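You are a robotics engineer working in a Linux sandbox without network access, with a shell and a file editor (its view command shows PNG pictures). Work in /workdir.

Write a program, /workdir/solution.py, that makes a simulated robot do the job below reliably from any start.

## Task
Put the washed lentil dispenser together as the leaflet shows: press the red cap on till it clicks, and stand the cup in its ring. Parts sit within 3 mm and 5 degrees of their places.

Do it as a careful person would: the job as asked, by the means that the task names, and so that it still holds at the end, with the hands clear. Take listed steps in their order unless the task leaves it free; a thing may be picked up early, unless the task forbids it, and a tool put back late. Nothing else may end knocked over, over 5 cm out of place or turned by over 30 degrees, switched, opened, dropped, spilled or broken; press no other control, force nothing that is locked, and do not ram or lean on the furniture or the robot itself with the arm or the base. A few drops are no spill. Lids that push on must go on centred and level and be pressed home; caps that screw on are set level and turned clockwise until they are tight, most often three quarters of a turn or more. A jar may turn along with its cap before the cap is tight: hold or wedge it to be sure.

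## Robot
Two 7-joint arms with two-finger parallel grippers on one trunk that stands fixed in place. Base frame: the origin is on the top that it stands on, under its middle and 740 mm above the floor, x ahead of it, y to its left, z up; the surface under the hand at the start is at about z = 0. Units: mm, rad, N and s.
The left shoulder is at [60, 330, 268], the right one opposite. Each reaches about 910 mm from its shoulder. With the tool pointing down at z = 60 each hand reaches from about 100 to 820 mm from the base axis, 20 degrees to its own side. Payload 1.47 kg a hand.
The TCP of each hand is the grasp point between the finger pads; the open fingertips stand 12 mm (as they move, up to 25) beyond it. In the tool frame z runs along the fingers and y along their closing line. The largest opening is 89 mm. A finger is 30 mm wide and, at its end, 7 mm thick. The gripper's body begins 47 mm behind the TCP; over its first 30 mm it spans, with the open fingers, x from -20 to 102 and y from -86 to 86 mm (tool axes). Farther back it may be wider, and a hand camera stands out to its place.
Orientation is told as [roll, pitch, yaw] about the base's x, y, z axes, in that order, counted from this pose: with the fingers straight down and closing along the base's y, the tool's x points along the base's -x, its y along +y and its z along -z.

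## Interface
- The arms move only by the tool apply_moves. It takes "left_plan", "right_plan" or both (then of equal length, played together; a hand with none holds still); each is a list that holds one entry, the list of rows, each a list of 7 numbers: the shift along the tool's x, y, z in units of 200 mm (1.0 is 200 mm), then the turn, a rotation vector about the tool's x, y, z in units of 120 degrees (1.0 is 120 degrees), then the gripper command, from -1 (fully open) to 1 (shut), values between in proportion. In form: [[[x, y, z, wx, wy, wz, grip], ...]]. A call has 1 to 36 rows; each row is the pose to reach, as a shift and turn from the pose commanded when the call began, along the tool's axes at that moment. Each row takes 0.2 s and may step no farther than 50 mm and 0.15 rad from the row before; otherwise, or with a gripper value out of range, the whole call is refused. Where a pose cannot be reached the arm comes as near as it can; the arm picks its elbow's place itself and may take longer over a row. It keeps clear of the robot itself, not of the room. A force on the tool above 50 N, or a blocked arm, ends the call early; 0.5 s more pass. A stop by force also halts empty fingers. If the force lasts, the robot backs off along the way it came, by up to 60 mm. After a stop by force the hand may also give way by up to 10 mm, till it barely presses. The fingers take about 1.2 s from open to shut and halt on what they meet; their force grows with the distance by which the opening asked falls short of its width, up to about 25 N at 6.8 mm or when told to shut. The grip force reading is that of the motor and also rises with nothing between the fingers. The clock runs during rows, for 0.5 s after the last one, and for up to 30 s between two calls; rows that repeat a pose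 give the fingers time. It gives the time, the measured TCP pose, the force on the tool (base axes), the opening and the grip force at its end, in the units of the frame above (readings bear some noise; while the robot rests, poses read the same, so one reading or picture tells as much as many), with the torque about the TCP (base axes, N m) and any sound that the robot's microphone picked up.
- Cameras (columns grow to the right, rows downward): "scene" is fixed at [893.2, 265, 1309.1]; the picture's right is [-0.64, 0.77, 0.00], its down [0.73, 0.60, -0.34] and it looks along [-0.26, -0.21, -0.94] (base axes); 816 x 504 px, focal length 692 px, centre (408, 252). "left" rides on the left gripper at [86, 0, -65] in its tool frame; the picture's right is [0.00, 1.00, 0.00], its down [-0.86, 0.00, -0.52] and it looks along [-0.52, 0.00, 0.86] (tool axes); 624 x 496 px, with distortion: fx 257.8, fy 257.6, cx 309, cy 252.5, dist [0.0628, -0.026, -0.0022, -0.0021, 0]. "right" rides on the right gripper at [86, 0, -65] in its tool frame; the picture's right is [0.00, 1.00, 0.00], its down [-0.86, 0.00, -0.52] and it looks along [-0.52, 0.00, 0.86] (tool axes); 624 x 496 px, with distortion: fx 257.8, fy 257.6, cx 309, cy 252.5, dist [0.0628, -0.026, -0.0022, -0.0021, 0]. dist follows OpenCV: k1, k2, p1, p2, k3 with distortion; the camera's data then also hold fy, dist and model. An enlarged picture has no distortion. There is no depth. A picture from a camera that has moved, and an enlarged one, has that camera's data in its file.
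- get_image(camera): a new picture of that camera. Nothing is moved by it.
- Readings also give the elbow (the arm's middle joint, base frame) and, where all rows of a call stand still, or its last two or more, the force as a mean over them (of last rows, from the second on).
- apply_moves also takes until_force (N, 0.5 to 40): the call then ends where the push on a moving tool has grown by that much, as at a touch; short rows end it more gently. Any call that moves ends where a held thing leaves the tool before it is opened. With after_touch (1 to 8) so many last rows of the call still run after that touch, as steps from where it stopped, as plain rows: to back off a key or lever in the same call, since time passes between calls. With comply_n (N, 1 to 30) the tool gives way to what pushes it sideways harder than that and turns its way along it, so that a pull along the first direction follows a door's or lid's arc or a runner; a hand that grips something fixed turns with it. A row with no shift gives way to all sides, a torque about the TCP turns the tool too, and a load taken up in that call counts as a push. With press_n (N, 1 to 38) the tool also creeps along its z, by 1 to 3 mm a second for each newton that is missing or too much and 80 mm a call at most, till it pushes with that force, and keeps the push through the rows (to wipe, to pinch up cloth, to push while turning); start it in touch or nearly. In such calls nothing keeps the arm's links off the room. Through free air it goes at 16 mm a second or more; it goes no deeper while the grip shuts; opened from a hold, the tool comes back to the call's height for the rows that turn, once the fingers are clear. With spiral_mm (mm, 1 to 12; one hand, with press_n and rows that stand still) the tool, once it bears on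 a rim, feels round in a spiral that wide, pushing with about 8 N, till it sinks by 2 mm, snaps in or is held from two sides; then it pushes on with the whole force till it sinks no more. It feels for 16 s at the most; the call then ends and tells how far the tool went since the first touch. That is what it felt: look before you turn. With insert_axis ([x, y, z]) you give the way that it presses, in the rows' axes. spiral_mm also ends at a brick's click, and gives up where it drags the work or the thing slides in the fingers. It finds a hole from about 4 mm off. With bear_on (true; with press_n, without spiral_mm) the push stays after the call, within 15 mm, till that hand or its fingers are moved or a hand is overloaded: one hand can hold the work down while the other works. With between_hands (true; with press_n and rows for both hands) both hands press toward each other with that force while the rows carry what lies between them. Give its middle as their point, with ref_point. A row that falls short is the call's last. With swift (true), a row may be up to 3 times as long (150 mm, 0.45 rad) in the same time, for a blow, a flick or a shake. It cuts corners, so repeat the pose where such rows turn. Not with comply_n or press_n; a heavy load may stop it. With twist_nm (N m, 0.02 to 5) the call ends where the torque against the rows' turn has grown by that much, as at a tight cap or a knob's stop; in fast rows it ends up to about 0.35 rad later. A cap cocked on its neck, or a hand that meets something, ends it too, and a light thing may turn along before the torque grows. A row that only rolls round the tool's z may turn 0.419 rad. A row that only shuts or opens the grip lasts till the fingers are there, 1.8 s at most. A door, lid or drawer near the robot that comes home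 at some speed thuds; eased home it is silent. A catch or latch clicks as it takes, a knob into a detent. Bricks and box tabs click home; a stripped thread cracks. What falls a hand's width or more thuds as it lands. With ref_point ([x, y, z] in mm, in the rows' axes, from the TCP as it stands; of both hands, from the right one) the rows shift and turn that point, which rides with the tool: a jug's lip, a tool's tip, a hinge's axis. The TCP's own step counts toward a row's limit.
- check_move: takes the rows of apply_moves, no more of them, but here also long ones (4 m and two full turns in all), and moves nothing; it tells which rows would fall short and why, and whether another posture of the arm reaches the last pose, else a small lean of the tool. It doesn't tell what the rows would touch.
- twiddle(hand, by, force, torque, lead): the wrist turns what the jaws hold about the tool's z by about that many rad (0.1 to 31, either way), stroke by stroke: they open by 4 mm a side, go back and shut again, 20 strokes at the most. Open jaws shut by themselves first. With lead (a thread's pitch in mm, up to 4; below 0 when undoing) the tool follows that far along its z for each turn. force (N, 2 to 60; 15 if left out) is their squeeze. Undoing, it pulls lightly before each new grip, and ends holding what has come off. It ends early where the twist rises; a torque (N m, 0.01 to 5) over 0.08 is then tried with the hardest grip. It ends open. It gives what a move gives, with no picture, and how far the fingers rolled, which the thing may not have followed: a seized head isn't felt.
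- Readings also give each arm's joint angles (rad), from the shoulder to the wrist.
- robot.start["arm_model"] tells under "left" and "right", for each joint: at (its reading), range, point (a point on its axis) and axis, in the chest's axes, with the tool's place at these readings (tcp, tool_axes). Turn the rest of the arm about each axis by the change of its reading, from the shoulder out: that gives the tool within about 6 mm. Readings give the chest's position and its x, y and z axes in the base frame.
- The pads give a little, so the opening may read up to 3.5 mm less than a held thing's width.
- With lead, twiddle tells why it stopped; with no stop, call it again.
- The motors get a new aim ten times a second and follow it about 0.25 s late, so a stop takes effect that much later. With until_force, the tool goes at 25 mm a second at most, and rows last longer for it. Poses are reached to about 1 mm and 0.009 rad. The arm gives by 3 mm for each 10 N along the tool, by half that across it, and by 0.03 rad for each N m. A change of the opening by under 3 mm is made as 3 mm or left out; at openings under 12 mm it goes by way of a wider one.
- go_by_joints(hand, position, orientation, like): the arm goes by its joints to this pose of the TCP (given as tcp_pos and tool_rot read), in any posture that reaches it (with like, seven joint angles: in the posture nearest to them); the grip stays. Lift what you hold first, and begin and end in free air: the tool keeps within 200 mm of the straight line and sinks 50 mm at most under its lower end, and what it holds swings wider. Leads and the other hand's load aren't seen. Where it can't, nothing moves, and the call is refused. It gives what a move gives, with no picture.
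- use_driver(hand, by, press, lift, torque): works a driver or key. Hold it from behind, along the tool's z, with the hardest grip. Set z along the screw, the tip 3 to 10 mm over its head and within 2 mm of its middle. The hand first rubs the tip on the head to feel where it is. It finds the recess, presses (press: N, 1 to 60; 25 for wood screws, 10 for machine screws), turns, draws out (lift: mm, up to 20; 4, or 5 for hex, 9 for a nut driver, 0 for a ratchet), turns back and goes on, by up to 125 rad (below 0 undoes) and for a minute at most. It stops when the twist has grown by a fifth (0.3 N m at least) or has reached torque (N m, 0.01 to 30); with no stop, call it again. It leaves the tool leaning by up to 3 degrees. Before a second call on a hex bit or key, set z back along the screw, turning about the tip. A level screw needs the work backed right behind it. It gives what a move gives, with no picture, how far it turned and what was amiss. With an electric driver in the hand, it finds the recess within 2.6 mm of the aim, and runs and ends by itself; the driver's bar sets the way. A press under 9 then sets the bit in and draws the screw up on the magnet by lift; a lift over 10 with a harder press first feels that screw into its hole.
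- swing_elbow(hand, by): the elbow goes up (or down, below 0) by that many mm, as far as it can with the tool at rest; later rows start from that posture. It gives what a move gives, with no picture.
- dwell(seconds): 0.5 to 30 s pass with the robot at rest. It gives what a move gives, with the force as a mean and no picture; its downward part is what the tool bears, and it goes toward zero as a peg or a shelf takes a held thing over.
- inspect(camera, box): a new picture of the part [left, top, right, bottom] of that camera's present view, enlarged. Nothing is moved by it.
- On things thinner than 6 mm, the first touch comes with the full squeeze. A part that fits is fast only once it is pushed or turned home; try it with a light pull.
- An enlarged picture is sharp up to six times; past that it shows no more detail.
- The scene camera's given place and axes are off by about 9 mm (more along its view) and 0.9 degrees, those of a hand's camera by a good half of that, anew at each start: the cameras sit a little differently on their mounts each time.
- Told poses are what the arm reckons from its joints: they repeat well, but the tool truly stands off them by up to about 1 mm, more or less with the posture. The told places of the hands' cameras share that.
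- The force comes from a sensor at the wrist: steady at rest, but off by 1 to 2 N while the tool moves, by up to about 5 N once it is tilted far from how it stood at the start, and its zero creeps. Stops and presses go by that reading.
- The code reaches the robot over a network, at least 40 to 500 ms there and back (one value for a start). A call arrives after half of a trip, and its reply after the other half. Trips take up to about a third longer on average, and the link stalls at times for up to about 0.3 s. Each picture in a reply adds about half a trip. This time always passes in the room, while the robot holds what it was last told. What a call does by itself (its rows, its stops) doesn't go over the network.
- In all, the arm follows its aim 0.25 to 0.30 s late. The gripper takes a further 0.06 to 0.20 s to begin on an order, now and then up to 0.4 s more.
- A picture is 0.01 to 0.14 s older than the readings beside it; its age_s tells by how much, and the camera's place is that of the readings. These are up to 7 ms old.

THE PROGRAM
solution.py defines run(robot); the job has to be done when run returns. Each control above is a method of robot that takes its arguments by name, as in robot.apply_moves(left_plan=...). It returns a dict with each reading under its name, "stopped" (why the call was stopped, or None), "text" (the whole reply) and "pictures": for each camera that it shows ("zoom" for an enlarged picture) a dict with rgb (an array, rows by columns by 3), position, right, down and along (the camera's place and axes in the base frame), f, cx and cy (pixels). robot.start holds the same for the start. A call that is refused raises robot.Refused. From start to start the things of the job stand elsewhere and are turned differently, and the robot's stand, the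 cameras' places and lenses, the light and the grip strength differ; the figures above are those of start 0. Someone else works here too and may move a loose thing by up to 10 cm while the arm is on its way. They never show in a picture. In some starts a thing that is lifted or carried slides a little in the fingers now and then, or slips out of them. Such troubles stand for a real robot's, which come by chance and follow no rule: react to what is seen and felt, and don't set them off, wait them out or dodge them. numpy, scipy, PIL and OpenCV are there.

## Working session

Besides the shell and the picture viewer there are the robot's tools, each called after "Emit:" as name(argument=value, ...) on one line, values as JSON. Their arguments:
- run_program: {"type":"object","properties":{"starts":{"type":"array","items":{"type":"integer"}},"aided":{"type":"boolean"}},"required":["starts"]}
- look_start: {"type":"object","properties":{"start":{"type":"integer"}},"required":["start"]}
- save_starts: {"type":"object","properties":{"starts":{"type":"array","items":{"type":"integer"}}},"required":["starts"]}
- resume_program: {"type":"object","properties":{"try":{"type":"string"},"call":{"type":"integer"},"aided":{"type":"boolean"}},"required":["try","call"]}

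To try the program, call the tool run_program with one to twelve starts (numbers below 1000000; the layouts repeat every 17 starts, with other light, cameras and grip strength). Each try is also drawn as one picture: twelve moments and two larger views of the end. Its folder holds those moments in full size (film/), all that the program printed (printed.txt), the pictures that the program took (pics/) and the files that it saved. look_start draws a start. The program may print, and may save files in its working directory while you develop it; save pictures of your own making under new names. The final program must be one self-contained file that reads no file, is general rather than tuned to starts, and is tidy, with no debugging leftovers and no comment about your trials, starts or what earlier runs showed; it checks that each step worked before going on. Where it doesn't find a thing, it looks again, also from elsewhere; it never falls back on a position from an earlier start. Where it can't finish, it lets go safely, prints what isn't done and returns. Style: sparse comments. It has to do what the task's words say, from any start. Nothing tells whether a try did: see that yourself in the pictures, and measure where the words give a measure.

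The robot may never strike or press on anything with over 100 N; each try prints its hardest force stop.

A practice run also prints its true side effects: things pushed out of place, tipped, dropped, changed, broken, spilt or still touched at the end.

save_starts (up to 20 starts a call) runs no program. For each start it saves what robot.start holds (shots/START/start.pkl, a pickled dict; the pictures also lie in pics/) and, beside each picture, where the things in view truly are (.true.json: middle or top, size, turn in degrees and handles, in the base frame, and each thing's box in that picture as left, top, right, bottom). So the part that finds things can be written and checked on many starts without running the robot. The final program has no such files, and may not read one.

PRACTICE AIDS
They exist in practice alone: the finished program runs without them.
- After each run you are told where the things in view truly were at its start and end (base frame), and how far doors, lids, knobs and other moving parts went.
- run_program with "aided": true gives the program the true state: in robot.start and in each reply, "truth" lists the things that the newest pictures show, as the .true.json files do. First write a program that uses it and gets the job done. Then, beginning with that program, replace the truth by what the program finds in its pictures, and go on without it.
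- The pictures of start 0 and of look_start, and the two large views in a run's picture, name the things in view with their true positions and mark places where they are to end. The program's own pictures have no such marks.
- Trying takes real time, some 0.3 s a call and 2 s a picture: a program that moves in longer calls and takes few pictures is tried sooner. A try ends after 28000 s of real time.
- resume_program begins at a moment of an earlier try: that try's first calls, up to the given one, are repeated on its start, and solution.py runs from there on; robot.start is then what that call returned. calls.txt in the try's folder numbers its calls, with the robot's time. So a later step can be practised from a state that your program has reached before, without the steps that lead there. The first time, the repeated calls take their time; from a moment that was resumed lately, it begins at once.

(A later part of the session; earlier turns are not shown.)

View /workdir/runs/059_start164/film.png

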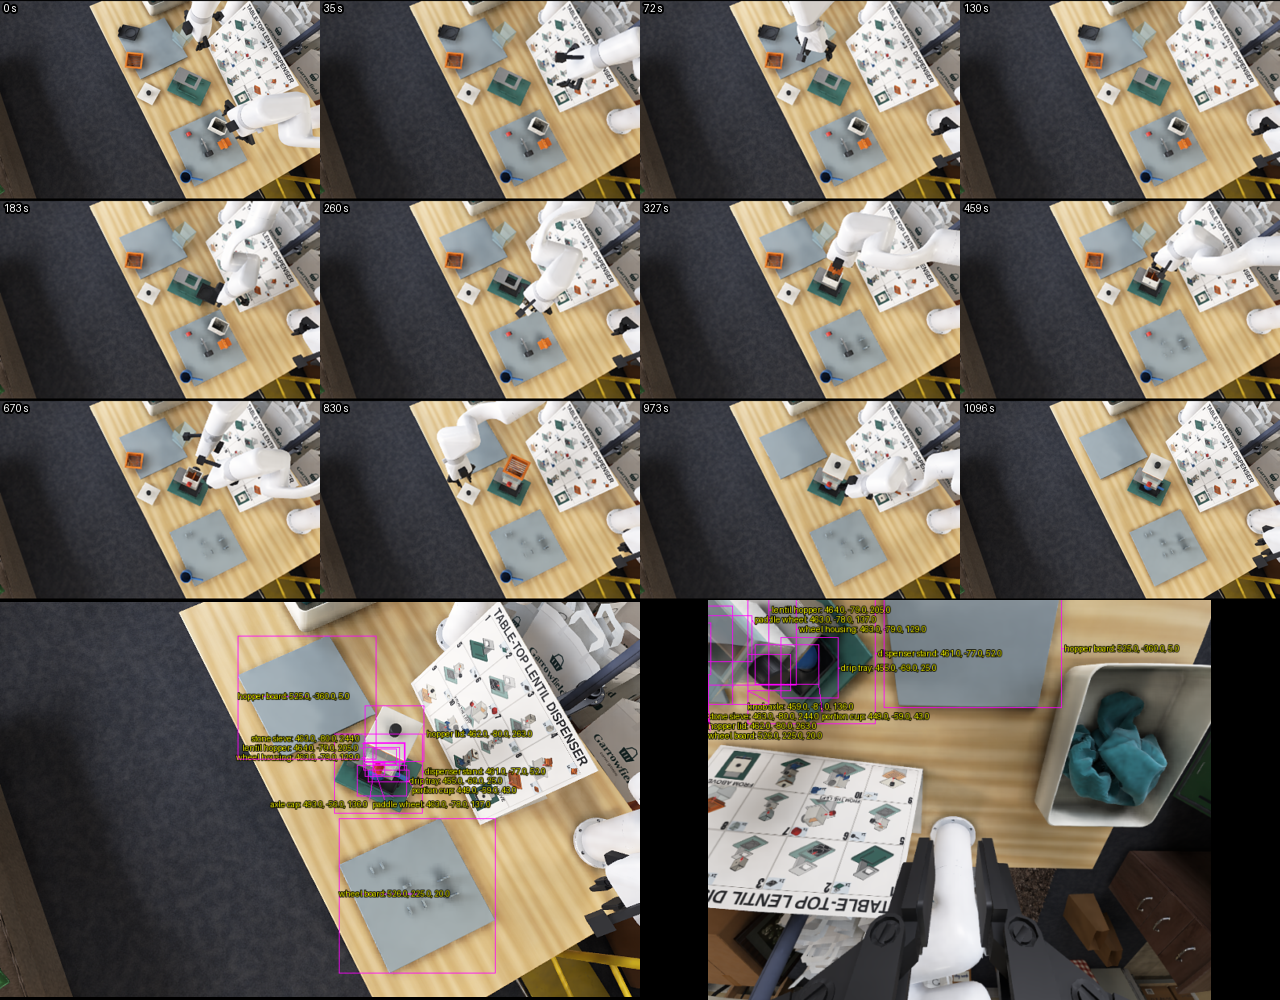

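View /workdir/runs/058_start160/film.png

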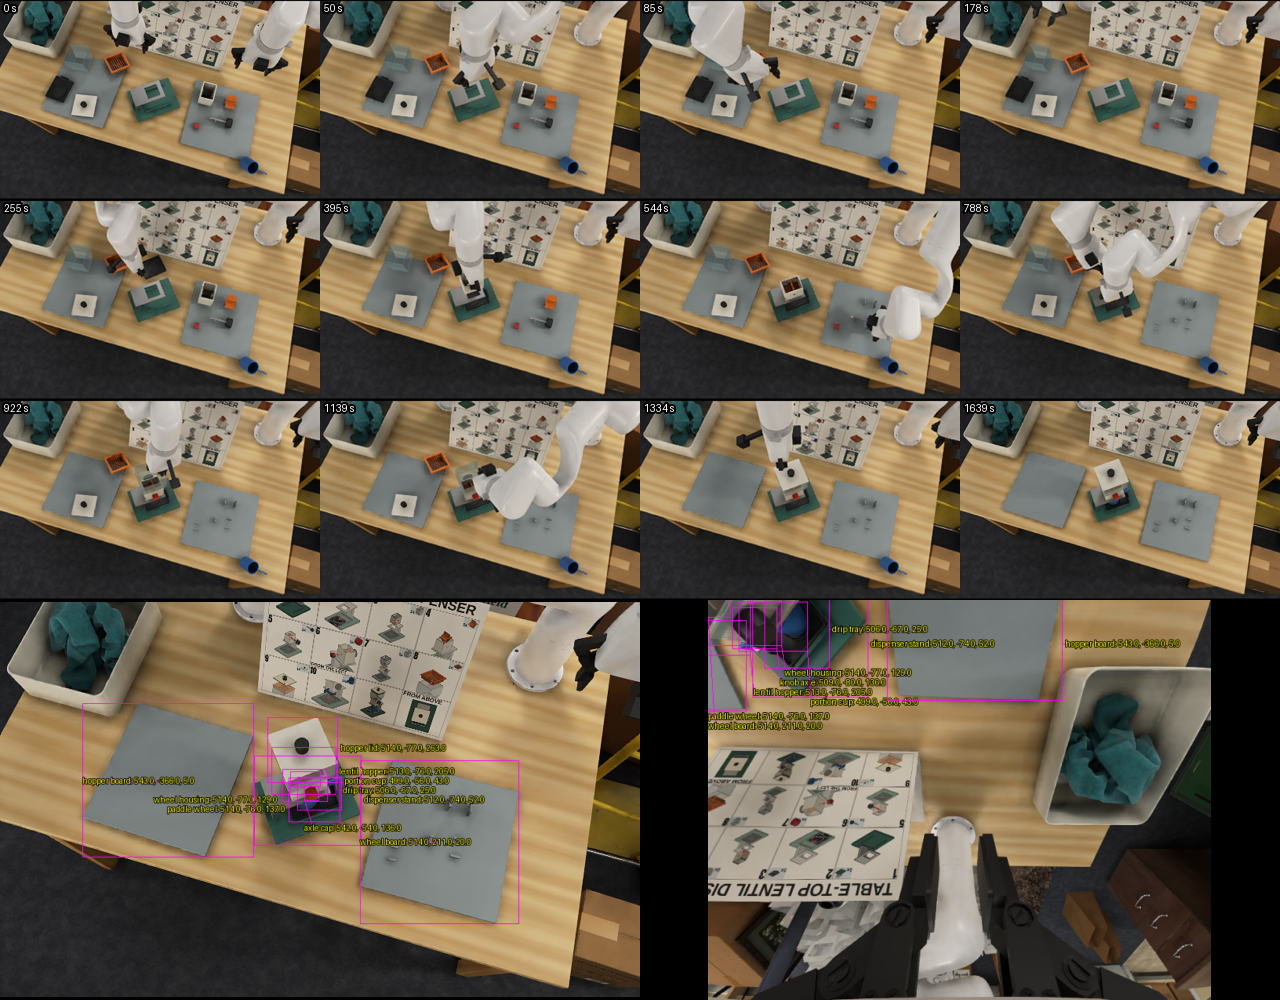

